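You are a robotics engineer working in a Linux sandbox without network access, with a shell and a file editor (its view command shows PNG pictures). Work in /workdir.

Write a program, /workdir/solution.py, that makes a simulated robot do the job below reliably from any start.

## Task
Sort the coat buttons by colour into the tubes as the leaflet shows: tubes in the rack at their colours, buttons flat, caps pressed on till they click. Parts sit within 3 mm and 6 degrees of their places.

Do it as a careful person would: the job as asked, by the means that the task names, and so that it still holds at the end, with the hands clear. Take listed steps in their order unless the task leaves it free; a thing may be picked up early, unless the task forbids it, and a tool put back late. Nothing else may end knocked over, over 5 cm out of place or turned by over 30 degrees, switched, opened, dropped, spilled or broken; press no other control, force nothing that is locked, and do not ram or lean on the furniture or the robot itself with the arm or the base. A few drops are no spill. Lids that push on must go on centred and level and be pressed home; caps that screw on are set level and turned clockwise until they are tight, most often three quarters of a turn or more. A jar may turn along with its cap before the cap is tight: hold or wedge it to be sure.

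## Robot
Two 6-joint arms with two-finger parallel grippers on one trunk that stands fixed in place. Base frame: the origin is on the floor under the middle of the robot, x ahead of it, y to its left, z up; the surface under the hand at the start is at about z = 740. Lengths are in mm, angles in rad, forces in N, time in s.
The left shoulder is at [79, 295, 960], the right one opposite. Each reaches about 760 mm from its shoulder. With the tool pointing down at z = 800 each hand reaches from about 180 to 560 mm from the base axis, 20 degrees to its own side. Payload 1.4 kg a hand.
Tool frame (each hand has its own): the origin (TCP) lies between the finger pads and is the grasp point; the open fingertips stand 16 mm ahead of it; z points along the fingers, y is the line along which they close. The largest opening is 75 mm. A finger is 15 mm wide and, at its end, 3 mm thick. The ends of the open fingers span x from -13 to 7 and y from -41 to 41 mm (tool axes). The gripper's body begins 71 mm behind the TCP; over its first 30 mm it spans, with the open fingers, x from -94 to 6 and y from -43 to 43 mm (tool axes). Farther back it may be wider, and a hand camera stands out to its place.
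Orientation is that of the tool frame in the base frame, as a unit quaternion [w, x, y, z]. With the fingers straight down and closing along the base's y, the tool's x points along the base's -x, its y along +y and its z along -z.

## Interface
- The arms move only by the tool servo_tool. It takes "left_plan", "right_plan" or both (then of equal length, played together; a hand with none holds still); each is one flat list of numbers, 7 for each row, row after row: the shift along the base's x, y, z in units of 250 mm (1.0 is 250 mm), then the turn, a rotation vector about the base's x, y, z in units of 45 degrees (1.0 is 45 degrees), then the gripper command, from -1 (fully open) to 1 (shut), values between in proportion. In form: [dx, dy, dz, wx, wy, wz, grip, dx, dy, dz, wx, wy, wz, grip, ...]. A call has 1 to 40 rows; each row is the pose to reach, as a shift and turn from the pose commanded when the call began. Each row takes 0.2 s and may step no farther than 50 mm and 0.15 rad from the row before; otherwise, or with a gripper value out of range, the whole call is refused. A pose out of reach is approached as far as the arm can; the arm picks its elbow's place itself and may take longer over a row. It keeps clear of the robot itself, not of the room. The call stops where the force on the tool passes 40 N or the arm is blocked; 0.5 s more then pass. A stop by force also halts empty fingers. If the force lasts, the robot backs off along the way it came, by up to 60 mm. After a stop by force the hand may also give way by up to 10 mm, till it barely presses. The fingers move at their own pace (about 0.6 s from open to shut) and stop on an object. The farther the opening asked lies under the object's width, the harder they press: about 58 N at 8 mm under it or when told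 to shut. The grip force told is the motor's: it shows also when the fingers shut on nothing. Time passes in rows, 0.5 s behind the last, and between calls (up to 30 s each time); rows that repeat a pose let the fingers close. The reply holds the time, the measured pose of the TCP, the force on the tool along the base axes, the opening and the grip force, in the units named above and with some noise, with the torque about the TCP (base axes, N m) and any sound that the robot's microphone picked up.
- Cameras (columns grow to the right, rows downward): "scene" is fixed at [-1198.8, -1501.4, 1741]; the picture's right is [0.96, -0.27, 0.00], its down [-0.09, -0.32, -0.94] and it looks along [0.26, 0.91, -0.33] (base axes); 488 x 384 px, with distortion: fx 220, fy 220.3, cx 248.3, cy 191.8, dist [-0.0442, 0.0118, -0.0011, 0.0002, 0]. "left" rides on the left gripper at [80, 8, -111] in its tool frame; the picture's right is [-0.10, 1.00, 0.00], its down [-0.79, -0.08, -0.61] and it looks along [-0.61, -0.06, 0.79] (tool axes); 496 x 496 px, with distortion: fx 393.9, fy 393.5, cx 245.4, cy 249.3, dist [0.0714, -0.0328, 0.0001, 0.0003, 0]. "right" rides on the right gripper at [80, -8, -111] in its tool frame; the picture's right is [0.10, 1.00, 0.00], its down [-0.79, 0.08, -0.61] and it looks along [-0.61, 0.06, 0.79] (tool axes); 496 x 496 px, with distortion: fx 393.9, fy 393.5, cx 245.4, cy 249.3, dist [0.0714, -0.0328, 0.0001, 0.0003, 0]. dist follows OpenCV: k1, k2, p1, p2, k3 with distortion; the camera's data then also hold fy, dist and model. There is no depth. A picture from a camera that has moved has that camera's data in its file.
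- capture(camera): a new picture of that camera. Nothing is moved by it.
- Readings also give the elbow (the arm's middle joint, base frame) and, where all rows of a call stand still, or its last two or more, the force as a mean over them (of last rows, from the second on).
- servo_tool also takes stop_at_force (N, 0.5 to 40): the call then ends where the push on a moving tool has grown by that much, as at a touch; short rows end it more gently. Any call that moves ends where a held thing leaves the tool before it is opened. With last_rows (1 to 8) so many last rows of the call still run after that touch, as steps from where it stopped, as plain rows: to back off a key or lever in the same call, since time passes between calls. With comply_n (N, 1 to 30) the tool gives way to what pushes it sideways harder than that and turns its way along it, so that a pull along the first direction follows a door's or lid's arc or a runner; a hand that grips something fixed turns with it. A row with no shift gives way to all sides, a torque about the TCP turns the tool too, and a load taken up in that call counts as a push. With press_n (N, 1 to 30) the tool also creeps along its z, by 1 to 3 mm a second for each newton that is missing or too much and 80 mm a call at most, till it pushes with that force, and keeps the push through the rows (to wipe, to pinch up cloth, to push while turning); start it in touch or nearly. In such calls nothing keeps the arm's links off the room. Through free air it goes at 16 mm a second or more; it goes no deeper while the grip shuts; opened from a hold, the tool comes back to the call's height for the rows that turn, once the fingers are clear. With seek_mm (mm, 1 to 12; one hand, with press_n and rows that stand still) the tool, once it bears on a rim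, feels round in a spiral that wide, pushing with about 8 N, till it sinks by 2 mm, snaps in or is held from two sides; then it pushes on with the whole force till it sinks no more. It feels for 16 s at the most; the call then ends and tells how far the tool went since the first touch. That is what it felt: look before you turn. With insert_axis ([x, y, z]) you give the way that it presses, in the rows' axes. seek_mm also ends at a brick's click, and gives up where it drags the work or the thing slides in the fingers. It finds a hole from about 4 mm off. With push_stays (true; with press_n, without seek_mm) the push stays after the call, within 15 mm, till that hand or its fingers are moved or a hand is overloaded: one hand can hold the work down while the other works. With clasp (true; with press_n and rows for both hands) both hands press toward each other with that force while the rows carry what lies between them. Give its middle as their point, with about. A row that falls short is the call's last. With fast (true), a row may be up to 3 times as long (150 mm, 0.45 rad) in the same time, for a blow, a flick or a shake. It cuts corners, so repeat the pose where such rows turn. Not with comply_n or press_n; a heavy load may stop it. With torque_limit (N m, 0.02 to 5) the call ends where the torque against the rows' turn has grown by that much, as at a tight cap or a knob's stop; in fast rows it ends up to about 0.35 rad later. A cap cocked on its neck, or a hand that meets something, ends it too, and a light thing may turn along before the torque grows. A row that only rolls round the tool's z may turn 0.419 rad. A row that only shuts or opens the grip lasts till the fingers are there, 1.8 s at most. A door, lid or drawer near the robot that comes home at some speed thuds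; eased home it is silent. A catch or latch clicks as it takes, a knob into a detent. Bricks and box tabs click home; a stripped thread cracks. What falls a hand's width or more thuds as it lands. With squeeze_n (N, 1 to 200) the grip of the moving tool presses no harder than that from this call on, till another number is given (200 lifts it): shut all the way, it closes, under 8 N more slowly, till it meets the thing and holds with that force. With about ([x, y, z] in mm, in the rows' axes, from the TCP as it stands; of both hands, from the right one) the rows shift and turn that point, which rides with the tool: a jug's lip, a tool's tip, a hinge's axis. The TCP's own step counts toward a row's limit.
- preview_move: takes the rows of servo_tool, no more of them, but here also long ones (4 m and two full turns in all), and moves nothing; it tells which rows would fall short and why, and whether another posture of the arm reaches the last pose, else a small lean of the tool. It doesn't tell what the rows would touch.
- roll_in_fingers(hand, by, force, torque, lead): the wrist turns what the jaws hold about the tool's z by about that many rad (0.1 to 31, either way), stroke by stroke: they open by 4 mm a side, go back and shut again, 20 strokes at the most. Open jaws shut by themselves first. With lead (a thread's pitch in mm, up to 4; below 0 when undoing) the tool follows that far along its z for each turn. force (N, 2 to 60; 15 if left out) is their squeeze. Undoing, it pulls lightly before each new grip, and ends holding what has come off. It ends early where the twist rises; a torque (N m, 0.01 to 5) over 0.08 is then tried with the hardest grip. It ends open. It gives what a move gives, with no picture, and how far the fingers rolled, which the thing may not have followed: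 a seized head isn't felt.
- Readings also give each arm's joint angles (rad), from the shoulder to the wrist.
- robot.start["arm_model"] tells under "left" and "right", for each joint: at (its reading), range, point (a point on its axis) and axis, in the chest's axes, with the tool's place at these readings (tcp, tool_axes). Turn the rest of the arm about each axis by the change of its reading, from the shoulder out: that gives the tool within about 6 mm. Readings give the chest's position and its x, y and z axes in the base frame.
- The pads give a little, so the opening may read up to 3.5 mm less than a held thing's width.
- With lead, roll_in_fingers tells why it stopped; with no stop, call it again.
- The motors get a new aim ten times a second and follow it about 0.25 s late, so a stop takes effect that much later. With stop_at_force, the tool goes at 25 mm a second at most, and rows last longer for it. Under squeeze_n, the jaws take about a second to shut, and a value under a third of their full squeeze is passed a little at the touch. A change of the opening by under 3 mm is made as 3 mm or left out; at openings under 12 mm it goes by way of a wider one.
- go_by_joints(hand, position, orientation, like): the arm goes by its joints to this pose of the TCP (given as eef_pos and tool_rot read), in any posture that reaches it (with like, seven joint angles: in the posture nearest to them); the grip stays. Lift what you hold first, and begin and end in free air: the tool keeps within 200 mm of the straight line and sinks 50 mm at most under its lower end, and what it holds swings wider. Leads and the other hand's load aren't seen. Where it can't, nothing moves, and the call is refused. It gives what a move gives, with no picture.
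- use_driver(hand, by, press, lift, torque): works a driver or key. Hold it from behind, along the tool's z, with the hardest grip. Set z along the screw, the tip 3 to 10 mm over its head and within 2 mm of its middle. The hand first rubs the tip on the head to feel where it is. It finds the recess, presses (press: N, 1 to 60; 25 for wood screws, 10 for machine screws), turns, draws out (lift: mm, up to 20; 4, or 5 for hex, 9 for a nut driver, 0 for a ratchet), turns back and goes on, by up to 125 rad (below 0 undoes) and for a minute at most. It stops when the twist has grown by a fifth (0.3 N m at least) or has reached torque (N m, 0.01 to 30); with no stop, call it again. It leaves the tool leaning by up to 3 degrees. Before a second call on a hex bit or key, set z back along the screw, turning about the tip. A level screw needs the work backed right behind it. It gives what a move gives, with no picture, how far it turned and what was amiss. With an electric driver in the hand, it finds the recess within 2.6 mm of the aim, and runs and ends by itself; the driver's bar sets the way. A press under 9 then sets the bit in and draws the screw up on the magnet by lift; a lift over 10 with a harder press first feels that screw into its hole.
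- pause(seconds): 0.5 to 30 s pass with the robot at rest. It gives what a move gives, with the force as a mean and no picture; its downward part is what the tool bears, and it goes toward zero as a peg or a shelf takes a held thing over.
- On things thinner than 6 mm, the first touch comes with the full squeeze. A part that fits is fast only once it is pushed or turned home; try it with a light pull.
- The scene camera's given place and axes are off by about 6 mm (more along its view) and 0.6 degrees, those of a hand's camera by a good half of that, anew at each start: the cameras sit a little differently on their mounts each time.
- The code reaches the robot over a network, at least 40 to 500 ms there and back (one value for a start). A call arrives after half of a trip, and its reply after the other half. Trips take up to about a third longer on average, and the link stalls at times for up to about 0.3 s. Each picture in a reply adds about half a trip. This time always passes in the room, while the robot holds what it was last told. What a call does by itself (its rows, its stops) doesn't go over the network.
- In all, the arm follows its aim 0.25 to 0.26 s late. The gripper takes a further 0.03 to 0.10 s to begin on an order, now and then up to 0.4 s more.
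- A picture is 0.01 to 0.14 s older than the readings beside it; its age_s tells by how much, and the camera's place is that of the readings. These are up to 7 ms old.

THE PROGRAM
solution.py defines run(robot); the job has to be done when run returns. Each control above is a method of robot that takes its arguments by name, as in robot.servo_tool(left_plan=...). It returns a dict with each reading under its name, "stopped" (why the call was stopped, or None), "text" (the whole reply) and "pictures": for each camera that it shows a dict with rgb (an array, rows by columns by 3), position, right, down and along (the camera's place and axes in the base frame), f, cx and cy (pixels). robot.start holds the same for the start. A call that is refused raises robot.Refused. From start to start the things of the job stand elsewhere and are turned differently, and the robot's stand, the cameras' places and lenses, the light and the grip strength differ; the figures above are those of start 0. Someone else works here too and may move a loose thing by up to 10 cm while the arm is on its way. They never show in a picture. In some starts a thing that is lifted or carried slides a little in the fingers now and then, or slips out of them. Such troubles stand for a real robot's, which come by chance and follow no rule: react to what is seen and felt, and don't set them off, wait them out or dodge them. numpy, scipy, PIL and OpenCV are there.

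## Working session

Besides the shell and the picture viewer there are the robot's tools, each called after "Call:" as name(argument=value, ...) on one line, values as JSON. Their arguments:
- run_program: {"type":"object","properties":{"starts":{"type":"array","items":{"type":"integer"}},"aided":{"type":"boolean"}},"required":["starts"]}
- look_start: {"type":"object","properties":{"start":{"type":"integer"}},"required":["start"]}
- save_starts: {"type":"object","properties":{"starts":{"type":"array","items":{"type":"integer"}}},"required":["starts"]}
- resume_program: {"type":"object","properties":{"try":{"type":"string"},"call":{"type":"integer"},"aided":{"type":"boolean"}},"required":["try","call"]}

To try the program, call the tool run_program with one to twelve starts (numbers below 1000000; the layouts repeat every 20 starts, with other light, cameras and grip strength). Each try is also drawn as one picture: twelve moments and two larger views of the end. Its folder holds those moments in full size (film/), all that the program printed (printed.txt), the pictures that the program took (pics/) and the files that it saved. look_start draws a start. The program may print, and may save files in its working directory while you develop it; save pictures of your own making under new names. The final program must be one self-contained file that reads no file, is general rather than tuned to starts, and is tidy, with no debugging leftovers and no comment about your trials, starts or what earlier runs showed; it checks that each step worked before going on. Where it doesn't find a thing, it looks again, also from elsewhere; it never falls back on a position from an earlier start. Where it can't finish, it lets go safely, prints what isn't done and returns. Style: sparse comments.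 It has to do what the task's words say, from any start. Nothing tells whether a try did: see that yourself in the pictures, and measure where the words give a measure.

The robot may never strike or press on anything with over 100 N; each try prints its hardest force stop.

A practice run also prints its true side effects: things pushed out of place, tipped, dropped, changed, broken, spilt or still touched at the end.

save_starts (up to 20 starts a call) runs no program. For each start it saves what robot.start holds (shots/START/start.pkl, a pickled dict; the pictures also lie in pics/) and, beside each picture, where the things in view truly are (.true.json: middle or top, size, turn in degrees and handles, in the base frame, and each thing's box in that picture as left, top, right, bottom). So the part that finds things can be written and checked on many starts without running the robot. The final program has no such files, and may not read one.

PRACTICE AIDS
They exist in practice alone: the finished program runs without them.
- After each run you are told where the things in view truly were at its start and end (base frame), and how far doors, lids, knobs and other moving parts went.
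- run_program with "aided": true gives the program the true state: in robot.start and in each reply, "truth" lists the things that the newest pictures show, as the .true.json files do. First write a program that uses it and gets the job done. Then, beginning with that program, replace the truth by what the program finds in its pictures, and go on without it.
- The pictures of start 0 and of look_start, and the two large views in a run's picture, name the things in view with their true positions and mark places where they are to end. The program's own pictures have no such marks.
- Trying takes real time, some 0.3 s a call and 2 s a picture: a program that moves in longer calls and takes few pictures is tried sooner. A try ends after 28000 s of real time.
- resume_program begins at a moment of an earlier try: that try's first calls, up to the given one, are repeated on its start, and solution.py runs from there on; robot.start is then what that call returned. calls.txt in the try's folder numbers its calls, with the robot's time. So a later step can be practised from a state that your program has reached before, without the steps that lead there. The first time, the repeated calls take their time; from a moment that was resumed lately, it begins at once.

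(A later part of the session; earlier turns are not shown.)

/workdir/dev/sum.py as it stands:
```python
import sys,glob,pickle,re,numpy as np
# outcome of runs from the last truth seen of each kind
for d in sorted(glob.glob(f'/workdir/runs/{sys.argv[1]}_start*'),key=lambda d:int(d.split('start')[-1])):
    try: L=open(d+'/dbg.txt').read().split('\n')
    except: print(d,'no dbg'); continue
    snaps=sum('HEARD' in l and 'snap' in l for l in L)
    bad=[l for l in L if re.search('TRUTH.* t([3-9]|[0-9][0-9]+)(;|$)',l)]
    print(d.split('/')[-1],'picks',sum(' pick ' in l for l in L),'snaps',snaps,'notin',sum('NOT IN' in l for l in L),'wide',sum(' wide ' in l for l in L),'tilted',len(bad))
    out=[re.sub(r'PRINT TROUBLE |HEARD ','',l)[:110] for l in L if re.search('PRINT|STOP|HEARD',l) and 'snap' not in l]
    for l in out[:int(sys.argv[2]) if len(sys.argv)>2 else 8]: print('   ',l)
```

Call:
run_program(starts=[0,2,10,14], aided=true)

```text
start 0: the program ran to its end; ended at 224 s after 208 calls; force stops 0; side effects: none; picture: runs/018_start0/film.png
truly, at the start (base frame, mm): tube rack middle [520.0, 23.0, 752.0], turned -86.0 degrees; coat button middle [419.0, 356.0, 747.0], turned -37.0 degrees; coat button middle [505.0, 300.0, 747.0], turned -88.0 degrees; coat button middle [359.0, 248.0, 747.0], turned -89.0 degrees; yellow-banded tube middle [374.0, -247.0, 763.0], turned -91.0 degrees; coat button middle [389.0, 301.0, 747.0], turned -50.0 degrees; coat button middle [477.0, 243.0, 747.0], turned -10.0 degrees; coat button middle [365.0, 359.0, 747.0], turned -36.0 degrees; coat button middle [446.0, 302.0, 747.0], turned -46.0 degrees; coat button middle [530.0, 243.0, 747.0], turned -47.0 degrees; cream-banded tube middle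 [446.0, -249.0, 763.0], turned -91.0 degrees; coat button middle [481.0, 357.0, 747.0], turned -70.0 degrees; coat button middle [418.0, 243.0, 747.0], turned -91.0 degrees; tube cap middle [444.0, -320.0, 751.0], turned -91.0 degrees; tube cap middle [588.0, -323.0, 751.0], turned -91.0 degrees; tube cap middle [372.0, -318.0, 751.0], turned -91.0 degrees
truly, at the end (base frame, mm): tube rack middle [525.0, 29.0, 752.0], turned -87.0 degrees; yellow-banded tube middle [353.0, -216.0, 766.0], turned -79.0 degrees; pink-banded tube middle [590.0, -252.0, 763.0], turned -91.0 degrees; cream-banded tube middle [446.0, -249.0, 763.0], turned -91.0 degrees; tube cap middle [444.0, -320.0, 751.0], turned -91.0 degrees; tube cap middle [588.0, -323.0, 751.0], turned -91.0 degrees; tube cap middle [372.0, -318.0, 751.0], turned -91.0 degrees; tube cap middle [516.0, -321.0, 751.0], turned -91.0 degrees; coat button tray middle [447.0, 301.0, 746.0], turned -92.0 degrees; tube tray middle [481.0, -285.0, 746.0], turned -91.0 degrees

start 2: the program ran to its end; ended at 462 s after 392 calls; force stops 0; side effects: none; picture: runs/018_start2/film.png
truly, at the start (base frame, mm): tube rack middle [507.0, 105.0, 752.0], turned -24.0 degrees; blue-banded tube middle [557.0, -127.0, 763.0], turned -73.0 degrees; coat button middle [432.0, 399.0, 747.0], turned -5.0 degrees; coat button middle [535.0, 397.0, 747.0], turned -56.0 degrees; coat button middle [438.0, 276.0, 747.0], turned -57.0 degrees; yellow-banded tube middle [419.0, -169.0, 763.0], turned -73.0 degrees; coat button middle [533.0, 463.0, 747.0], turned -14.0 degrees; coat button middle [436.0, 337.0, 747.0], turned -18.0 degrees; coat button middle [384.0, 373.0, 747.0], turned -4.0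 degrees; coat button middle [586.0, 362.0, 747.0], turned -16.0 degrees; cream-banded tube middle [488.0, -148.0, 763.0], turned -73.0 degrees; coat button middle [484.0, 432.0, 747.0], turned -38.0 degrees; tube cap middle [509.0, -216.0, 751.0], turned -73.0 degrees; tube cap middle [440.0, -237.0, 751.0], turned -73.0 degrees; tube tray middle [533.0, -172.0, 746.0], turned -73.0 degrees; coat button tray middle [485.0, 367.0, 746.0], turned -60.0 degrees
truly, at the end (base frame, mm): tube rack middle [510.0, 110.0, 752.0], turned -25.0 degrees; coat button middle [432.0, 399.0, 747.0], turned -5.0 degrees; coat button middle [535.0, 397.0, 747.0], turned -56.0 degrees; coat button middle [438.0, 276.0, 747.0], turned -57.0 degrees; coat button middle [533.0, 463.0, 747.0], turned -14.0 degrees; coat button middle [436.0, 337.0, 747.0], turned -18.0 degrees; coat button middle [541.0, 334.0, 747.0], turned 22.0 degrees; coat button middle [384.0, 373.0, 747.0], turned -4.0 degrees; coat button middle [484.0, 368.0, 747.0], turned -14.0 degrees; coat button middle [484.0, 432.0, 747.0], turned -38.0 degrees; coat button middle [491.0, 303.0, 747.0], turned -59.0 degrees; tube cap middle [509.0, -216.0, 751.0], turned -73.0 degrees; tube cap middle [647.0, -174.0, 751.0], turned -73.0 degrees; tube cap middle [440.0, -236.0, 751.0], turned -73.0 degrees; tube cap middle [578.0, -195.0, 751.0], turned -73.0 degrees; coat button tray middle [485.0, 367.0, 746.0], turned -60.0 degrees

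start 10: the program ran to its end; ended at 2487 s after 2128 calls; force stops 0; side effects: none; picture: runs/018_start10/film.png
truly, at the start (base frame, mm): tube rack middle [539.0, 46.0, 752.0], turned -73.0 degrees; coat button middle [455.0, 370.0, 747.0], turned -32.0 degrees; coat button middle [546.0, 323.0, 747.0], turned -83.0 degrees; coat button middle [405.0, 257.0, 747.0], turned -83.0 degrees; yellow-banded tube middle [444.0, -205.0, 763.0], turned -81.0 degrees; coat button middle [431.0, 313.0, 747.0], turned -45.0 degrees; coat button middle [524.0, 263.0, 747.0], turned -4.0 degrees; coat button middle [401.0, 368.0, 747.0], turned -30.0 degrees; coat button middle [487.0, 319.0, 747.0], turned -40.0 degrees; coat button middle [577.0, 268.0, 747.0], turned -42.0 degrees; coat button middle [465.0, 257.0, 747.0], turned -86.0 degrees; tube cap middle [526.0, -264.0, 751.0], turned -81.0 degrees; tube cap middle [668.0, -243.0, 751.0], turned -81.0 degrees; tube cap middle [454.0, -275.0, 751.0], turned -81.0 degrees; tube cap middle [597.0, -253.0, 751.0], turned -81.0 degrees; coat button tray middle [489.0, 318.0, 746.0], turned -87.0 degrees
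truly, at the end (base frame, mm): tube rack middle [575.0, 69.0, 752.0], turned -69.0 degrees; pink-banded tube middle [593.0, 41.0, 771.0], turned -62.0 degrees; coat button middle [593.0, 40.0, 771.0], turned -69.0 degrees; coat button middle [592.0, 41.0, 759.0], turned -73.0 degrees; coat button middle [592.0, 41.0, 765.0], turned -85.0 degrees; cream-banded tube middle [615.0, -21.0, 771.0], turned -78.0 degrees; coat button middle [614.0, -22.0, 759.0], turned -78.0 degrees; coat button middle [614.0, -21.0, 765.0], turned -107.0 degrees; tube cap middle [569.0, 102.0, 788.0], turned -49.0 degrees; tube cap middle [593.0, 41.0, 788.0], turned -50.0 degrees; coat button tray middle [504.0, 322.0, 746.0], turned -88.0 degrees; tube tray middle [560.0, -222.0, 746.0], turned -82.0 degrees

start 14: the program ran to its end; ended at 246 s after 195 calls; force stops 0; side effects: none; picture: runs/018_start14/film.png
truly, at the start (base frame, mm): tube rack middle [402.0, 24.0, 752.0], turned -78.0 degrees; blue-banded tube middle [360.0, -221.0, 763.0], turned -84.0 degrees; coat button middle [297.0, 365.0, 747.0], turned -40.0 degrees; coat button middle [380.0, 305.0, 747.0], turned -91.0 degrees; coat button middle [417.0, 359.0, 747.0], turned -49.0 degrees; coat button middle [265.0, 311.0, 747.0], turned -53.0 degrees; coat button middle [350.0, 249.0, 747.0], turned -12.0 degrees; pink-banded tube middle [432.0, -214.0, 763.0], turned -84.0 degrees; coat button middle [322.0, 309.0, 747.0], turned -49.0 degrees; coat button middle [403.0, 247.0, 747.0], turned -50.0 degrees; cream-banded tube middle [288.0, -228.0, 763.0], turned -84.0 degrees; coat button middle [359.0, 362.0, 747.0], turned -73.0 degrees; coat button middle [291.0, 252.0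, 747.0], turned -94.0 degrees; tube cap middle [295.0, -299.0, 751.0], turned -84.0 degrees; tube cap middle [439.0, -285.0, 751.0], turned -84.0 degrees; tube cap middle [224.0, -306.0, 751.0], turned -84.0 degrees
truly, at the end (base frame, mm): tube rack middle [402.0, 24.0, 752.0], turned -78.0 degrees; coat button middle [297.0, 365.0, 747.0], turned -40.0 degrees; coat button middle [380.0, 305.0, 747.0], turned -91.0 degrees; yellow-banded tube middle [217.0, -236.0, 763.0], turned -84.0 degrees; coat button middle [417.0, 359.0, 747.0], turned -49.0 degrees; coat button middle [265.0, 311.0, 747.0], turned -53.0 degrees; coat button middle [350.0, 249.0, 747.0], turned -12.0 degrees; coat button middle [243.0, 371.0, 747.0], turned -38.0 degrees; coat button middle [322.0, 309.0, 747.0], turned -49.0 degrees; coat button middle [403.0, 247.0, 747.0], turned -50.0 degrees; cream-banded tube middle [288.0, -228.0, 763.0], turned -84.0 degrees; coat button middle [359.0, 362.0, 747.0], turned -73.0 degrees; coat button middle [291.0, 252.0, 747.0], turned -94.0 degrees; tube cap middle [295.0, -299.0, 751.0], turned -84.0 degrees; tube cap middle [439.0, -285.0, 751.0], turned -84.0 degrees; tube cap middle [224.0, -306.0, 751.0], turned -84.0 degrees
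```

```bash
cd /workdir; python3 dev/sum.py 018
```

```text
018_start0 picks 5 snaps 0 notin 3 wide 5 tilted 0
    [164] the yellow tube can't be set down level as it is held
    [181] what seemed a yellow tube is a cream tube
    [199] STOP stopped in row 5 (right hand): the held thing left the tool; the commanded pose is now the measured
    [199] the yellow tube slipped out of the fingers
    [205] what seemed a yellow tube is a cream tube
018_start2 picks 2 snaps 0 notin 4 wide 0 tilted 0
    [264] no loose pink tube is to be seen
    [306] no loose pink tube is to be seen
    [348] no loose pink tube is to be seen
    [390] no loose pink tube is to be seen
018_start10 picks 29 snaps 3 notin 27 wide 66 tilted 2
    [141] the blue tube does not go into its place
    [387] the yellow tube can't be set down level as it is held
    [408] what seemed a yellow tube is a cream tube
    [718] the pink tube does not go into its place
    [761] the pink tube is not where it was
    [925] the cream tube can't be set down level as it is held
    [953] the cream tube is not where it was
    [1611] the cream button is not where it was
018_start14 picks 4 snaps 0 notin 0 wide 0 tilted 0
    [98] what seemed a yellow tube is a cream tube
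    [124] what seemed a yellow tube is a cream tube
    [166] no loose yellow tube is to be seen
    [192] what seemed a yellow tube is a cream tube
```

```bash
cd /workdir && ls && wc -l src/*.py dev/*.py | tail -50 && cat src/a_geom.py src/b_view.py
```

```text
__pycache__
dev
pics
runs
shots
solution.py
src
start0
   100 src/a_geom.py
   239 src/b_view.py
   119 src/c_parts.py
   316 src/d_hand.py
   502 src/e_job.py
    57 dev/base.py
    17 dev/cam.py
    56 dev/e1.py
    20 dev/e2.py
    38 dev/e3.py
    32 dev/e4.py
    30 dev/e5.py
     9 dev/fr.py
    17 dev/fr2.py
    38 dev/hook.py
    22 dev/jl.py
     7 dev/jl2.py
    35 dev/kin.py
    23 dev/lib.py
    14 dev/mont.py
    12 dev/plot.py
    18 dev/reach.py
    11 dev/show.py
    10 dev/sum.py
    13 dev/t1.py
    15 dev/t10.py
    25 dev/t11.py
    16 dev/t12.py
     6 dev/t13.py
    13 dev/t14.py
     8 dev/t15.py
    14 dev/t16.py
    11 dev/t17.py
    18 dev/t18.py
    35 dev/t19.py
    21 dev/t2.py
    18 dev/t20.py
    18 dev/t3.py
    35 dev/t4.py
    38 dev/t5.py
    10 dev/t6.py
     8 dev/t7.py
    10 dev/t8.py
    29 dev/t9.py
    14 dev/tab.py
     7 dev/tr.py
    57 dev/trk.py
  2181 total
"""Sort coat buttons into tubes by colour: tubes into the rack, buttons in, caps pressed on.

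The joint readings are some degrees off, so each arm is calibrated against the rack as its camera
sees it, and every grasp and release is aimed from a close picture.
"""
import cv2
import numpy as np
from scipy.spatial.transform import Rotation

UP = np.array([0.0, 0.0, 1.0])
COLOURS = ("blue", "yellow", "pink", "cream")  # the leaflet's order, also along the rack
BUTTON_COUNT = dict(blue=3, yellow=3, pink=3, cream=2)

TABLE_Z, TRAY_Z, RACK_Z = 740.0, 744.0, 764.0
HOLE_DEPTH, TUBE_FLOOR, CAP_DEPTH = 12.0, 4.0, 8.7
CARRY_Z = 835.0  # aimed at this height, a load clears capped tubes though the arm sags
RACK_HALF = (140.0, 40.0)
HOLES = {c: np.array([u, 6.0, 0.0]) for c, u in zip(COLOURS, (-99.0, -33.0, 33.0, 99.0))}
LABEL_HALF, LABEL_BACK = 19.0, -22.0

MAX_OPENING = 75.0
TIP = np.array([6.0, 0.0, 16.0])  # the fingertips' corner on the camera's side, tool frame
DOWN = np.diag([-1.0, 1.0, -1.0])


class Trouble(Exception):
    """A step that did not work out."""


def rot(v):
    return cv2.Rodrigues(np.asarray(v, float))[0]


def rotvec(R):
    return Rotation.from_matrix(R).as_rotvec()


def norm(v):
    return float(np.linalg.norm(v))


def wrap(a):
    return (a + np.pi) % (2 * np.pi) - np.pi


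def attitude(heading, pitch):
    """Tool axes with the jaws level and the fingers pitched from straight down toward the heading."""
    return rot(UP * heading) @ rot([0, -pitch, 0]) @ DOWN


def heading_of(R):
    return np.arctan2(-R[0, 1], R[1, 1])


def pitch_of(R):
    return np.arctan2(-R[2, 0], -R[2, 2])


class Chain:
    """Nominal kinematics of one arm."""

    JOINTS = [0, 1, 3, 4, 5, 6]

    def __init__(self, model, chest):
        self.rest = np.array(model["at"])[self.JOINTS]
        self.limits = np.array(model["range"])[self.JOINTS]
        self.points = np.array(model["point"])[self.JOINTS] + chest
        axes = np.array(model["axis"])[self.JOINTS]
        self.axes = axes / np.linalg.norm(axes, axis=1)[:, None]
        self.tcp = np.array(model["tcp"]) + chest
        self.tool = Rotation.from_matrix(np.array(model["tool_axes"]).T).as_matrix()
        self.shoulder = self.points[0]

    def forward(self, q):
        """Tool position and axes, and the Jacobian."""
        R, t = np.eye(3), np.zeros(3)
        points, axes = np.empty((6, 3)), np.empty((6, 3))
        for i in range(6):
            points[i], axes[i] = R @ self.points[i] + t, R @ self.axes[i]
            R = R @ rot(self.axes[i] * (q[i] - self.rest[i]))
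            t = points[i] - R @ self.points[i]
        p = R @ self.tcp + t
        return p, R @ self.tool, np.vstack([np.cross(axes, p - points).T, axes.T])

    def inverse(self, p, R, q, forward=None):
        """Joint angles near q that give this pose, or None."""
        weight = np.array([1, 1, 1, 200, 200, 200.0])
        for _ in range(40):
            p1, R1, J = (forward or self.forward)(q)
            error = np.r_[p - p1, rotvec(R @ R1.T)] * weight
            if norm(error) < 0.02:
                return q
            J = J * weight[:, None]
            step = np.linalg.solve(J.T @ J + 10 * np.eye(6), J.T @ error)
            moved = np.clip(q + step * min(1, 0.5 / np.abs(step).max()), *self.limits.T)
            if norm(moved - q) < 1e-6:
                break
            q = moved
        return None


def finger_hulls(width):
    """Convex pieces of the fingers and the gripper's body, in the tool frame."""
    levels = [[(6, 16, 2.2), (-3, 16, 2.2)], [(6.3, -2, 5.5), (-17, -2, 5.5)],
              [(7, -52, 28), (-62, -52, 28)], [(7, -74, 28), (-94, -74, 28)]]
    hulls = [np.array([(x, side * (width / 2 + k * thick), z) for x, z, thick in a + b for k in (0, 1)])
             for side in (1, -1) for a, b in zip(levels, levels[1:])]
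    return hulls + [np.array([(x, y, z) for x in (7, -94) for y in (-46, 46) for z in (-64, -95)])]


def sample(image, uv):
    """The image's values at these pixel positions."""
    flat = np.asarray(uv, np.float32).reshape(-1, 2)
    grid = np.pad(flat, ((0, -len(flat) % 256), (0, 0))).reshape(-1, 256, 2)
    out = cv2.remap(image, grid, None, cv2.INTER_LINEAR, borderValue=0)
    return out.reshape(-1, *image.shape[2:])[:len(flat)].reshape(*uv.shape[:-1], *image.shape[2:])


class View:
    """A picture with the camera's place and a mask of what the gripper leaves free."""

    def __init__(self, picture, white):
        self.K = np.array([[picture["f"], 0, picture["cx"]],
                           [0, picture.get("fy", picture["f"]), picture["cy"]], [0, 0, 1]])
        self.dist = np.array(picture.get("dist", np.zeros(5)), float)
        self.rgb = np.asarray(picture["rgb"], np.float32)
        self.white = white
        self.image = cv2.GaussianBlur(self.rgb, (0, 0), 0.7) / np.float32(white)
        self.free = np.zeros(self.rgb.shape[:2], np.uint8)
        self.free[2:-2, 2:-2] = 1
        self.p, self.R = np.zeros(3), np.eye(3)

    def depth(self, points):
        return (points - self.p) @ self.R[:, 2]

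    def project(self, points):
        local = (np.asarray(points, float) - self.p) @ self.R
        z = np.maximum(local[..., 2], 1)
        x, y = local[..., 0] / z, local[..., 1] / z
        r2 = np.minimum(x * x + y * y, 1.5)
        k1, k2, p1, p2, k3 = self.dist
        gain = 1 + r2 * (k1 + r2 * (k2 + r2 * k3))
        u = x * gain + 2 * p1 * x * y + p2 * (r2 + 2 * x * x)
        v = y * gain + 2 * p2 * x * y + p1 * (r2 + 2 * y * y)
        uv = np.stack([u * self.K[0, 0] + self.K[0, 2], v * self.K[1, 1] + self.K[1, 2]], -1)
        return np.clip(uv, -5000, 5000)

    def rays(self, uv):
        flat = cv2.undistortPoints(np.asarray(uv, float).reshape(-1, 1, 2), self.K, self.dist).reshape(-1, 2)
        return np.c_[flat, np.ones(len(flat))] @ self.R.T

    def without(self, hulls, margin):
        """The free mask less the outlines of these convex point sets."""
        covered = np.zeros_like(self.free)
        for hull in hulls:
            hull = hull[self.depth(hull) > 10]
            if len(hull) > 2:
                cv2.fillConvexPoly(covered, cv2.convexHull(np.round(self.project(hull)).astype(np.int32)), 1)
        disc = cv2.getStructuringElement(cv2.MORPH_ELLIPSE, (2 * margin + 1,) * 2)
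        return self.free * (cv2.dilate(covered, disc) == 0)

    def top_down(self, origin, size, pitch, z):
        """The picture as laid on the level plane at z, and where it is valid."""
        x, y = np.meshgrid(*[origin[i] + np.arange(size[i]) * pitch for i in (0, 1)])
        points = np.stack([x, y, np.full_like(x, z)], -1)
        uv = self.project(points)
        return sample(self.image, uv), (sample(self.free, uv) > 0) & (self.depth(points) > 20)


class Fit:
    """Pose of an edge model in a picture, refined from a guess with the covariance `prior`.

    `model(eye)` gives edge points and tangents in the thing's frame, as seen from `eye` in that frame.
    """

    def __init__(self, view, model, t0, R0, prior, start=3.0, free=None, faint=0.8):
        free = view.free if free is None else free
        stiffness = np.linalg.inv(prior)
        x = np.zeros(6)
        scales = [s for s in (14, 10, 7, 5, 3.5, 2.5, 1.7, 1.2) if s <= start] + [1.0, 0.8, 0.8]
        for scale in scales:
            t, R = t0 + x[:3], rot(x[3:]) @ R0
            points, tangents = model((view.p - t) @ R)
            arms = points @ R.T
            uv = view.project(arms + t)
            along = view.project(arms + t + 0.2 * tangents @ R.T) - uv
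            normal = np.c_[along[:, 1], -along[:, 0]] / (np.linalg.norm(along, axis=1)[:, None] + 1e-9)
            shift = np.stack([((view.project(arms + t + 0.1 * e) - uv) * normal).sum(1) * 10 for e in np.eye(3)], 1)
            J = np.c_[shift, np.cross(arms, shift)]
            offset, strength, seen = self.find_edges(view, free, uv, normal, scale)
            seen &= view.depth(arms + t) > 30
            trust = np.clip(strength / faint, 0, 1) ** 2 * seen
            step = np.zeros(6)
            for _ in range(5):
                w = trust / (1 + ((offset - J @ step) / (0.6 * scale)) ** 2) ** 2 / (1.5 * scale) ** 2
                info = J.T @ (J * w[:, None])
                step = np.linalg.solve(info + stiffness, J.T @ (w * offset) - stiffness @ x)
            x = x + step
        self.t, self.R, self.x = t0 + x[:3], rot(x[3:]) @ R0, x
        self.info, self.cov = info, np.linalg.inv(info + stiffness)
        self.uv, self.residual, self.visible = uv + normal * offset[:, None], offset - J @ step, seen
        self.on_edge = seen & (trust > 0.2) & (np.abs(self.residual) < 1.0)
        self.count = int(self.on_edge.sum())
        self.share = self.count / max(1, seen.sum())
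        self.seen = seen.mean()

    @staticmethod
    def find_edges(view, free, uv, normal, scale):
        step = 0.5 if scale < 3 else 1.0
        k = int(np.ceil((2.5 * scale + 2) / step))
        s = np.arange(-k, k + 1) * step
        line = uv[:, None] + normal[:, None] * s[None, :, None]
        ok = sample(free, line) > 0
        slope = np.linalg.norm(np.gradient(np.sqrt(sample(view.image, line) + 5), step, axis=1), axis=2)
        rows = np.arange(len(uv))
        i = np.clip((slope * ok * np.exp(-0.5 * (s / (1.5 * scale + 0.5)) ** 2)).argmax(1), 1, len(s) - 2)
        for _ in range(3):
            here = slope[rows, i]
            i = np.clip(i + (slope[rows, i + 1] > here) - (slope[rows, i - 1] > here), 1, len(s) - 2)
        a, b, c = slope[rows, i - 1], slope[rows, i], slope[rows, i + 1]
        offset = s[i] + step * np.clip(0.5 * (a - c) / np.minimum(a - 2 * b + c, -1e-6), -1, 1)
        near = int(2 / step)
        return offset, b * ok[rows, i], ok[:, k - near:k + near + 1].all(1)


def spread(*sigmas):
    return np.diag(np.array(sigmas, float) ** 2)


def segment(a, b, step):
    a, b = np.array(a, float), np.array(b, float)
    n = max(2, int(norm(b - a) / step))
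    return a + (np.arange(n)[:, None] + 0.5) / n * (b - a), np.tile((b - a) / norm(b - a), (n, 1))


def circle(radius, z, angles):
    c, s = np.cos(angles), np.sin(angles)
    return np.c_[radius * c, radius * s, z + 0 * c], np.c_[-s, c, 0 * c]


def joined(pieces):
    return np.vstack([p[0] for p in pieces]), np.vstack([p[1] for p in pieces])


def rack_edges():
    a, b = RACK_HALF
    corners = [(-a, b, 0), (a, b, 0), (a, -b, 0), (-a, -b, 0), (-a, b, 0)]
    pieces = [segment(p, q, 3) for p, q in zip(corners, corners[1:])]
    for u, _, _ in HOLES.values():
        left, right = u - LABEL_HALF, u + LABEL_HALF
        corners = [(left, -b, 0), (left, LABEL_BACK, 0), (right, LABEL_BACK, 0), (right, -b, 0)]
        pieces += [segment(p, q, 2) for p, q in zip(corners, corners[1:])]
    return joined(pieces)


RACK_EDGES = rack_edges()


def rack_model(eye):
    return RACK_EDGES


def search_rack(view):
    """Rough place and turn of the rack: its wood and labels matched in a top-down map."""
    pitch, reach = 3.0, 168.0
    origin = np.array([130.0, -380.0]) - reach
    image, valid = view.top_down(origin, (295, 366), pitch, RACK_Z)
    r, g, b = np.moveaxis(image, -1, 0)
    total = r + g + b + 30
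    rg, gb = (r - g) / total, (g - b) / total
    wood = (rg > 0.035) & (gb > 0.03) & (r > 60)
    blue, yellow, pink = rg + gb < -0.12, (gb > 0.08) & (rg <= 0.035), (rg > 0.06) & (gb < 0)
    maps = [np.float32(m & valid) for m in (wood, blue, yellow, pink, ~(wood | blue | yellow | pink))]
    x, y = np.meshgrid(*[np.arange(-reach, reach + 1, pitch)] * 2)
    best = (-np.inf, None, None)
    for yaw in np.radians(np.arange(0, 360, 5)):
        u, v = x * np.cos(yaw) + y * np.sin(yaw), y * np.cos(yaw) - x * np.sin(yaw)
        inside = 1.0 * ((abs(u) < RACK_HALF[0]) & (abs(v) < RACK_HALF[1]))
        around = ((abs(u) < RACK_HALF[0] + 15) & (abs(v) < RACK_HALF[1] + 15)) - inside
        labels = [inside * (abs(u - h[0]) < LABEL_HALF) * (v < LABEL_BACK) for h in HOLES.values()]
        kernels = [inside - around - 1.5 * sum(labels), 3 * labels[0], 3 * labels[1], 3 * labels[2],
                   2 * labels[3] - inside]
        score = sum(cv2.matchTemplate(m, np.float32(k), cv2.TM_CCORR) for m, k in zip(maps, kernels))
        _, top, _, at = cv2.minMaxLoc(score)
        if top > best[0]:
            best = (top, np.r_[origin + reach + np.array(at) * pitch, RACK_Z], yaw)
    return best[0] * pitch ** 2 / (4 * RACK_HALF[0] * RACK_HALF[1]), best[1], best[2]


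def fit_rack_widely(view, t, yaw, free=None):
    """The best rack fit from several guesses of the camera's tilt and distance."""
    guesses = [(np.zeros(3), 1.0)] + [(0.07 * np.array([np.cos(a), np.sin(a), 0]), k)
                                      for a in np.arange(4) * np.pi / 2 for k in (0.95, 1.05)]
    best = None
    for tilt, k in guesses:
        fit = Fit(view, rack_model, view.p + (t - view.p) * k, rot(tilt) @ rot(UP * yaw),
                  spread(25, 25, 25, 0.08, 0.08, 0.08), start=10, free=free)
        if best is None or fit.count > best.count:
            best = fit
        if best.share > 0.93:
            break
    return best


def table_white(view):
    """The camera's colour cast, from the grey that fills most of the picture."""
    pixels = view.rgb[view.free > 0]
    pixels = pixels[(pixels.min(1) > 70) & (pixels.max(1) < 245)]
    tint = pixels / pixels.mean(1, keepdims=True)
    tint = tint[np.abs(tint - 1).max(1) < 0.2]
    if len(tint) < 2000:
        return np.ones(3)
    white = np.median(tint, 0)
    for _ in range(5):
        white = np.median(tint[np.argsort(np.abs(tint - white).sum(1))[:len(tint) // 3]], 0)
    return white


def fingertip_pixel(view, guess, outward):
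    """Where a fingertip's dark outline ends against the table, to a part of a pixel; or None."""
    grey = view.rgb.mean(2)
    across = np.array([-outward[1], outward[0]])
    a, b = np.meshgrid(np.arange(-32, 32, 0.25), np.arange(-32, 40, 0.25))
    patch = sample(grey, guess + a[..., None] * across - b[..., None] * outward)
    dark, bright = np.percentile(patch, 4), np.median(patch[:40])
    if bright < dark + 35:
        return None
    _, labels = cv2.connectedComponents(np.uint8(patch < (dark + bright) / 2))
    base = labels[-1][labels[-1] > 0]
    if not len(base):
        return None
    finger = labels == np.bincount(base).argmax()
    widths = finger.sum(1) / 4
    top = int(np.argmax(widths >= 3.5))
    if top < 8 or top + 24 >= len(widths) or not 5 < widths[top + 16] < 16:
        return None
    middle = a[top + 6:top + 12][finger[top + 6:top + 12]].mean()
    return guess + middle * across - b[top, 0] * outward
```

```bash
cd /workdir && cat src/c_parts.py
```

```text
class Kind:
    """A round part. Arcs are (radius, height, from, to), in degrees from the side that faces the eye."""

    def __init__(self, name, profile, least, arcs, paint, grip_height, squeeze, solid=True):
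        self.name, self.profile, self.solid = name, np.array(profile, float), solid
        self.radius, self.height = self.profile.max(0)
        self.least, self.arcs, self.paint = least, arcs, paint
        self.grip_height, self.squeeze = grip_height, squeeze

    @staticmethod
    def sweep(arcs, eye):
        facing = np.arctan2(eye[1], eye[0])
        return [circle(r, z, facing + np.radians(np.arange(a, b, 5.0) + 2.5)) for r, z, a, b in arcs]

    def edges(self, eye):
        pieces = self.sweep(self.arcs, eye)
        if self.solid:
            angles = np.radians(np.arange(0, 360, 4.0))
            r, z = self.profile.T
            toward = eye[0] * np.cos(angles) + eye[1] * np.sin(angles)
            k = ((r - toward[:, None]) / np.maximum(eye[2] - z, 1)).argmax(1)
            pieces.append(circle(r[k], z[k], angles))
        return joined(pieces)

    def hull(self, t, R):
        return joined([circle(r, z, np.arange(24) * np.pi / 12) for r, z in self.profile])[0] @ R.T + t


BUTTON = Kind("button", [(12.5, 0), (14, 1.5), (14, 3.5), (13.2, 5), (11.5, 6)], least=0.75,
              arcs=[], paint=[(8, 5, 0, 360), (12, 5.5, 0, 360), (14, 3.5, -60, 60)], grip_height=2.8, squeeze=30)
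TUBE = Kind("tube", [(17.75, 0), (17.75, 38)], least=0.6,
            arcs=[(17.75, 38, 70, 290), (14.8, 38, 0, 360), (17.85, 14.5, -70, 70), (17.85, 20.5, -70, 70)],
            paint=[(17.85, 17.5, -50, 50)], grip_height=24, squeeze=15, solid=False)
CAP = Kind("cap", [(21.5, 0), (21.5, 12.8), (19.4, 15)], least=0.72,
           arcs=[(21.5, 12.8, -70, 70), (19.4, 15, -80, 80)],
           paint=[(10, 15, 0, 360), (20.4, 14, -90, 90), (21.5, 9, -60, 60)], grip_height=5, squeeze=20)


def outline_scores(view, kind, places):
    """How well the picture's edges run along those of such a part, stood at each of these places: 0 to 1."""
    blur = max(0.6, 0.5 * view.K[0, 0] / norm(view.p - places.mean(0)))
    image = cv2.GaussianBlur(np.sqrt(view.image + 5), (0, 0), blur)
    gx, gy = (cv2.Sobel(image, cv2.CV_32F, *d, scale=blur / 8) for d in ((1, 0), (0, 1)))
    c, s = (gx * gx - gy * gy).sum(2), 2 * (gx * gy).sum(2)
    free = np.float32(view.free)
    field = np.dstack([c * free / (np.hypot(c, s) + 0.01), s * free / (np.hypot(c, s) + 0.01), free])
    facing = (view.p - places) @ [1, 1j, 0]
    facing /= np.abs(facing) + 1e-9
    points, tangents = (a[::3] for a in kind.edges(np.array([100.0, 0, 130])))
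    total = seen = 0
    for point, tangent in zip(points, tangents):
        spot, along = facing * complex(*point[:2]), facing * complex(*tangent[:2])
        spot = places + np.c_[spot.real, spot.imag, np.full(len(places), point[2])]
        uv = view.project(spot)
        along = (view.project(spot + 0.3 * np.c_[along.real, along.imag, 0 * along.real]) - uv) @ [1, 1j]
        wave = -(along / (np.abs(along) + 1e-9)) ** 2
        found = sample(field, uv)
        total, seen = total + found[:, 0] * wave.real + found[:, 1] * wave.imag, seen + found[:, 2]
    return total / np.maximum(seen, 0.8 * len(points))


class Part:
    """A part with the middle of its foot at t and its axes R."""

    def __init__(self, kind, colour, t, R=np.eye(3)):
        self.kind, self.colour, self.t, self.R = kind, colour, t, R
        self.sure = False  # from afar, yellow and cream look alike

    def may_be(self, colour):
        return colour == self.colour or (not self.sure and {colour, self.colour} == {"yellow", "cream"})

    def __str__(self):
        return f"{self.colour} {self.kind.name}"


def tint_of(view, kind, t, R=np.eye(3)):
    """Hue in degrees and saturation where the part's colour shows best; gloss whitens the rest."""
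    uv = view.project(joined(kind.sweep(kind.paint, (view.p - t) @ R))[0] @ R.T + t)
    paint = sample(view.image, uv)[sample(view.free, uv) > 0] + 3
    if len(paint) < 8:
        return 0.0, 0.0
    saturation = 1 - paint.min(1) / paint.max(1)
    best = np.median(paint[saturation >= np.percentile(saturation, 70)], 0)
    return tuple(cv2.cvtColor(np.float32([[best]]), cv2.COLOR_RGB2HSV)[0, 0, :2])


def colour_of(view, kind, t, R=np.eye(3)):
    hue, saturation = tint_of(view, kind, t, R)
    if 205 < hue < 260 and saturation > 0.3:
        return "blue"
    if hue > 305 and saturation > 0.25:
        return "pink"
    if 15 < hue < 85 and saturation > 0.07:
        return "yellow" if saturation > 0.39 else "cream"
    return None


def find_parts(view, kind, middle, reach, base=TRAY_Z, height_error=2.0):
    """Parts of one kind that stand upright about this place, the clearest first."""
    close = reach < 60
    pitch, least = (1.0, kind.least - 0.12) if close else (1.5, kind.least)
    x, y = np.meshgrid(*[middle[i] + np.arange(-reach, reach, pitch) for i in (0, 1)])
    places = np.stack([x, y, np.full_like(x, base)], -1)
    uv = view.project(places)
    shown = (sample(view.free, uv) > 0) | close
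    scores = np.zeros(x.shape, np.float32)
    if shown.any():
        scores[shown] = outline_scores(view, kind, places[shown])
    peaks = np.argwhere((scores == cv2.dilate(scores, np.ones((int(24 / pitch) + 1,) * 2))) & (scores > least))
    parts = []
    for j, i in sorted(peaks, key=lambda at: -scores[tuple(at)]):
        fit = Fit(view, kind.edges, places[j, i], np.eye(3), spread(3, 3, height_error, 0.005, 0.005, 0.001), start=2.5)
        colour = colour_of(view, kind, fit.t)
        dbg('cand', kind=kind.name, score=scores[j, i], share=fit.share, seen=fit.seen, t=fit.t, tint=tint_of(view, kind, fit.t), colour=colour, dist=norm(view.p - fit.t))  #dbg
        if colour and fit.seen > 0.6 and fit.share > (0.33 if kind.solid else 0.58):
            parts.append(Part(kind, colour, fit.t))
    return parts
```

```bash
cd /workdir && cat src/d_hand.py
```

```text
class Calibration:
    """Kalman filter over both arms' errors and the rack's place."""

    # joint zeros, joint gains, sag, base play, tool shift, camera turn, stand tilt and height
    SIGMA = np.array([0.04] * 6 + [0.006] * 6 + [0.002, 0.002, 0.01, 0.015] + [0.0008]
                     + [1.5] * 3 + [0.006] * 3 + [0.002, 0.002, 2.0])
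    N = len(SIGMA)

    def __init__(self):
        self.x = np.zeros(2 * self.N + 3)
        self.x[[16, 16 + self.N]] = 0.0026
        self.P = spread(*self.SIGMA, *self.SIGMA, 1, 1, 1)

    def errors(self, hand, x=None):
        return (self.x if x is None else x)[hand.index * self.N:(hand.index + 1) * self.N]

    def rack(self, x=None):
        x = self.x if x is None else x
        return np.array([x[-3], x[-2], RACK_Z]), rot(UP * x[-1])

    def forget_rack(self, t, yaw):
        self.x[-3:] = t[0], t[1], yaw
        self.P[-3:], self.P[:, -3:] = 0, 0
        self.P[-3:, -3:] = spread(40, 40, 0.15)

    def predict(self, hand, view):
        """Where the rack should appear in this view's frame, and how that depends on the state."""
        def apparent(x):
            p, R = hand.camera(view.q, view.play, self.errors(hand, x))
            t, Q = self.rack(x)
            back = view.R @ R.T
            return view.p + back @ (t - p), back @ Q

        t, R = apparent(self.x)
        H = np.zeros((6, len(self.x)))
        for i in [*range(hand.index * self.N, (hand.index + 1) * self.N), -3, -2, -1]:
            x = self.x.copy()
            x[i] += 1e-4
            t1, R1 = apparent(x)
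            H[:, i] = np.r_[t1 - t, rotvec(R1 @ R.T)] / 1e-4
        return t, R, H

    def update(self, hand, view, fit):
        self.P[-3:, -3:] += spread(0.1, 0.1, 0.0005)
        noise = np.linalg.inv(fit.info + np.linalg.inv(spread(50, 50, 50, 0.3, 0.3, 0.3)))
        noise += spread(0.5, 0.5, 0.4, 0.004, 0.004, 0.003)
        before = self.x.copy()
        for _ in range(2):
            t, R, H = self.predict(hand, view)
            surprise = np.r_[fit.t - t, rotvec(fit.R @ R.T)] + H @ (self.x - before)
            gain = self.P @ H.T @ np.linalg.inv(H @ self.P @ H.T + noise)
            self.x = before + gain @ surprise
        self.P = self.P - gain @ H @ self.P
        self.P = (self.P + self.P.T) / 2


class Hand:
    """One arm. Poses given to it and told by it are the true ones, as far as the calibration knows."""

    MIDDLE = np.array([0, 0.6, 1.2, 1.1, 1.57, 0])
    PLAY = 0.0026
    SLACK = np.array([1.6, 6, 5, 4, 2.4, 2.8]) / 1000  # a joint moves only once its aim leads by more
    STIFFNESS = np.array([80, 80, 80, 10, 10, 10]) * 1000.0  # N mm / rad
    WEIGHT = np.array([1, 1, 0.6, 30, 30, 30])
    DAMPING = spread(40, 40, 40, 20, 20, 10)

    def __init__(self, robot, name, calibration):
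        start = robot.start
        self.robot, self.name, self.calibration = robot, name, calibration
        self.index, self.side = (0, 1) if name == "left" else (1, -1)
        self.chain = Chain(start["arm_model"][name], np.array(start["chest position"], float))
        self.q = self.q_aim = self.q_goal = self.chain.rest
        self.play = 0.0  # where the base joint stands in its play, -1 to 1
        self.grip = -1.0
        self.white = np.ones(3)
        p, R = self.chain.tcp, self.chain.tool
        self.aim, self.aim_known = (p, R), True
        self.heard = ""
        eye, axes = self.told_camera(start["pictures"][name])
        self.told_mount = (eye - p) @ R, R.T @ axes
        self.mount_shift, self.mount_shifts = np.zeros(3), []
        self.calibrated = self.parked = False
        self.held = None  # a part, placed in the tool frame
        self.source = None  # the pose in which it was taken
        self.read(start)

    @staticmethod
    def told_camera(picture):
        axes = np.array([picture["right"], picture["down"], picture["along"]], float).T
        return np.array(picture["position"], float), Rotation.from_matrix(axes).as_matrix()

    def forward(self, q, play=0.0, e=None):
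        e = self.calibration.errors(self) if e is None else e
        levers = self.chain.forward(q)[2][2, 1:5] / np.array([60, 100, 200, 200])
        dq = e[:6] + e[6:12] * (q - self.MIDDLE) - np.r_[-e[16] * play, e[12:16] * levers, 0]
        p, R, J = self.chain.forward(q + dq)
        tilt = rot([e[23], e[24], 0])
        return self.chain.shoulder + tilt @ (p + R @ e[17:20] - self.chain.shoulder) + UP * e[25], tilt @ R, J

    def camera(self, q, play, e=None):
        e = self.calibration.errors(self) if e is None else e
        p, R, _ = self.forward(q, play, e)
        eye, axes = self.told_mount
        turn = rot(e[20:23])
        return p + R @ (TIP + turn @ (eye + self.mount_shift - TIP)), R @ turn @ axes

    def pose(self):
        return self.forward(self.q, self.play)[:2]

    def solve(self, p, R, q=None):
        return self.chain.inverse(p, R, self.q if q is None else q, self.forward)

    def bearing(self, p):
        return np.arctan2(*(p - self.chain.shoulder)[1::-1])

    def guess(self, p):
        return self.MIDDLE + np.r_[-self.side * self.bearing(p), np.zeros(5)]

    def posture(self, p, R, elbow=0.5):
        """Joint angles for this pose with room to spare, or None."""
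        q = self.solve(p, R, self.guess(p))
        low, high = self.chain.limits.T
        if q is None or q[2] < elbow or (q < low + 0.08).any() or (q > high - 0.08).any():
            return None
        p, R, _ = self.chain.forward(q)
        eye = p + R @ self.told_mount[0]
        return q if eye[0] > 212 or eye[2] > 885 else None  # else the camera meets the shoulders' bar

    def rows(self, aims):
        p0, R0 = self.aim
        plan = [float(v) for p, R in aims for v in (*(p - p0) / 250, *rotvec(R @ R0.T) / (np.pi / 4), self.grip)]
        return {self.name + "_plan": plan}

    def can_follow(self, postures):
        """Whether the robot would let the arm through these postures."""
        try:
            reply = self.robot.preview_move(**self.rows([self.chain.forward(q)[:2] for q in postures]))
        except self.robot.Refused:
            return False
        dbg('print', text='    preview ' + reply['text'][:150]) if 'fall short' in reply['text'] else None  #dbg
        return not any("fall short" in key for key in reply)

    def note(self, p, R):
        q = self.chain.inverse(p, R, self.q)
        q = self.joints if q is None else q
        self.play = float(np.clip(self.play - (q[0] - self.q[0]) / self.PLAY, -1, 1))
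        self.q = q

    def read(self, reply):
        self.reply = reply
        self.joints = np.array(reply[self.name + "_joint angles"])[Chain.JOINTS]
        w, x, y, z = reply[self.name + "_tool_rot"]
        self.note(np.array(reply[self.name + "_eef_pos"], float), Rotation.from_quat([x, y, z, w]).as_matrix())
        self.width = reply[self.name + "_width"]
        self.heard += str(reply.get("heard", ""))
        self.force = np.array(reply[self.name + "_contact_force"], float)

    def send(self, aims, **options):
        """Play aims, given as readings, one a row; tells why the call was stopped, or None."""
        for first in range(0, len(aims), 40):
            self.read(self.robot.servo_tool(**self.rows(aims[first:first + 40]), **options))
            self.aim = aims[first:first + 40][-1]
            stopped = self.reply["stopped"]
            if stopped or any("out of reach" in key for key in self.reply):
                dbg('print', text='OUT ' + str([v for k, v in self.reply.items() if 'out of reach' in k]))  #dbg
                self.q_aim = self.q_goal = self.q
                self.aim, self.aim_known = self.chain.forward(self.q)[:2], False
                return stopped or "out of reach"
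        return None

    def renew_aim(self):
        """Rows count from the robot's aim, which is only roughly known after a stop: set it outright."""
        p, R = self.aim
        x, y, z, w = Rotation.from_matrix(R).as_quat()
        try:
            self.read(self.robot.go_by_joints(hand=self.name, position=list(p), orientation=[w, x, y, z],
                                              like=list(self.reply[self.name + "_joint angles"])))
            self.aim_known = not self.reply["stopped"]
        except self.robot.Refused:
            pass

    def drive(self, targets, stride=40.0, rest=0, **options):
        """Lead the joints' aims through these angles."""
        aims = []
        for q in targets:
            (p0, R0, _), (p1, R1, _) = self.chain.forward(self.q_aim), self.chain.forward(q)
            n = int(np.ceil(max(norm(p1 - p0) / stride, norm(rotvec(R1 @ R0.T)) * 360 / stride,
                                np.abs(q - self.q_aim).max() * 200 / stride, 0.1)))
            aims += [self.chain.forward(self.q_aim + k / n * (q - self.q_aim))[:2] for k in range(1, n + 1)]
            self.q_aim = q
        return self.send(aims + aims[-1:] * rest, **options)

    def move(self, *waypoints, **options):
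        """Go through free air by way of these poses, to within some millimetres."""
        targets = []
        for p1, R1 in waypoints:
            p0, R0, _ = self.forward(self.q_goal)
            turn = rotvec(R1 @ R0.T)
            n = int(norm(p1 - p0) / 75) + 1
            for k in np.arange(1, n + 1) / n:
                q = self.solve(p0 + k * (p1 - p0), rot(k * turn) @ R0, self.q_goal)
                if q is not None:
                    self.q_goal = q
                    targets.append(q)
            if q is None:
                self.q_goal = self.q_aim
                raise Trouble("a pose is out of reach")
        return self.drive(targets, **options)

    def step(self, p, R, stride=8.0):
        """A short move that also takes up what the joints' friction has left of the last one."""
        q = self.solve(p, R, self.q_goal)
        if q is None:
            raise Trouble("a pose is out of reach")
        p0, R0, _ = self.forward(self.q_goal)
        p1, R1, J = self.forward(self.q, self.play)
        J, miss = J * self.WEIGHT[:, None], np.r_[p0 - p1, rotvec(R0 @ R1.T)] * self.WEIGHT
        change = q - self.q_goal + np.linalg.solve(J.T @ J + self.DAMPING, J.T @ miss)
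        way = np.sign(change)
        slack = np.maximum(0, self.SLACK - way * (self.q_aim - self.joints))
        change += way * slack * np.minimum(1, np.linalg.norm(J, axis=0) * np.abs(change) / 1.5)
        self.q_goal = q
        return self.drive([self.q_aim + change], stride)

    def settle(self, p, R, within=0.7, height=1.5, tries=10):
        """Step until the readings agree with the pose; tells whether they do."""
        for attempt in range(tries + 1):
            miss = p - self.pose()[0]
            if norm(miss[:2]) < within and abs(miss[2]) < height:
                return True
            if attempt == tries or self.step(p, R):
                return False

    def lead(self):
        """How far the aim lies beyond the tool."""
        return self.aim[0] - self.chain.forward(self.q)[0]

    def shift(self, by, **options):
        """Move the aim, whatever the tool does."""
        q = self.chain.inverse(self.aim[0] + by, self.aim[1], self.q_aim)
        if q is None:
            raise Trouble("a pose is out of reach")
        self.q_goal = self.q_goal + q - self.q_aim
        return self.drive([q], stride=8.0, **options)

    def yielding(self, q, force):
        """How far the joints' aims must lead for the fingertips to push with this force."""
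        _, R, J = self.chain.forward(q)
        return force @ (J[:3] + np.cross(J[3:].T, R @ TIP).T) / self.STIFFNESS

    def bearing_down(self):
        """The downward push, friction included, that the aim's lead stands for."""
        give = self.chain.forward(self.q)[2][2] @ self.yielding(self.q, UP)
        return -self.lead()[2] / give

    def relax(self):
        """Take the aim back to the tool, so that it presses no more."""
        self.q_goal = self.q
        return self.drive([self.q], stride=12.0)

    def set_jaws(self, width):
        self.grip = float(np.clip(1 - 2 * width / MAX_OPENING, -1, 1))

    def jaws(self, width, rows=3, **options):
        self.set_jaws(width)
        return self.send([self.aim] * rows, **options)

    def look(self):
        picture = self.robot.capture(camera=self.name)["pictures"][self.name]
        eye, axes = self.told_camera(picture)
        R = axes @ self.told_mount[1].T
        self.note(eye - R @ self.told_mount[0], R)
        view = View(picture, self.white)
        view.q, view.play = self.q, self.play
        self.place_view(view)
        p, R = view.tool
        margin = 3 if self.mount_shift.any() else 16
        view.free = view.without([hull @ R.T + p for hull in finger_hulls(self.width)], margin)
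        dbg('view', hand=self, view=view)  #dbg
        return view

    def place_view(self, view):
        view.p, view.R = self.camera(view.q, view.play)
        view.tool = self.forward(view.q, view.play)[:2]

    def find_fingertips(self, view):
        """Correct the camera's place on the gripper from where the open fingertips show."""
        p, R = view.tool
        tips, rows, targets = [], [], []
        for side in (1, -1):
            tip = p + R @ (TIP + [0, side * (self.width / 2 + 1.1), 0])
            guess = view.project(tip)
            outward = guess - view.project(tip - 10 * R[:, 2] + side * R[:, 1])
            pixel = fingertip_pixel(view, guess, outward / norm(outward))
            if pixel is None:
                return False
            ray = view.rays(pixel)[0]
            across = np.eye(3) - np.outer(ray, ray) / (ray @ ray)
            rows.append(across)
            targets.append(across @ (tip - view.p))
        shift, miss = np.linalg.lstsq(np.vstack(rows), np.concatenate(targets), rcond=None)[:2]
        if norm(shift) > 14 or miss[0] > 1.0:
            return False
        self.mount_shifts.append(self.mount_shift + shift @ R)
        self.mount_shift = np.median(self.mount_shifts, 0)
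        self.place_view(view)
        return True

    def viewpoint(self, target, distance, pitch, swing=0.0, above=0.36):
        """The pose whose camera has the target at this distance, `above` rad over the picture's middle."""
        eye, axes = self.told_mount
        R = attitude(self.bearing(target) + swing, pitch)
        ray = R @ axes @ np.array([0, -np.sin(above), np.cos(above)])
        return target - distance * ray - R @ eye, R
```

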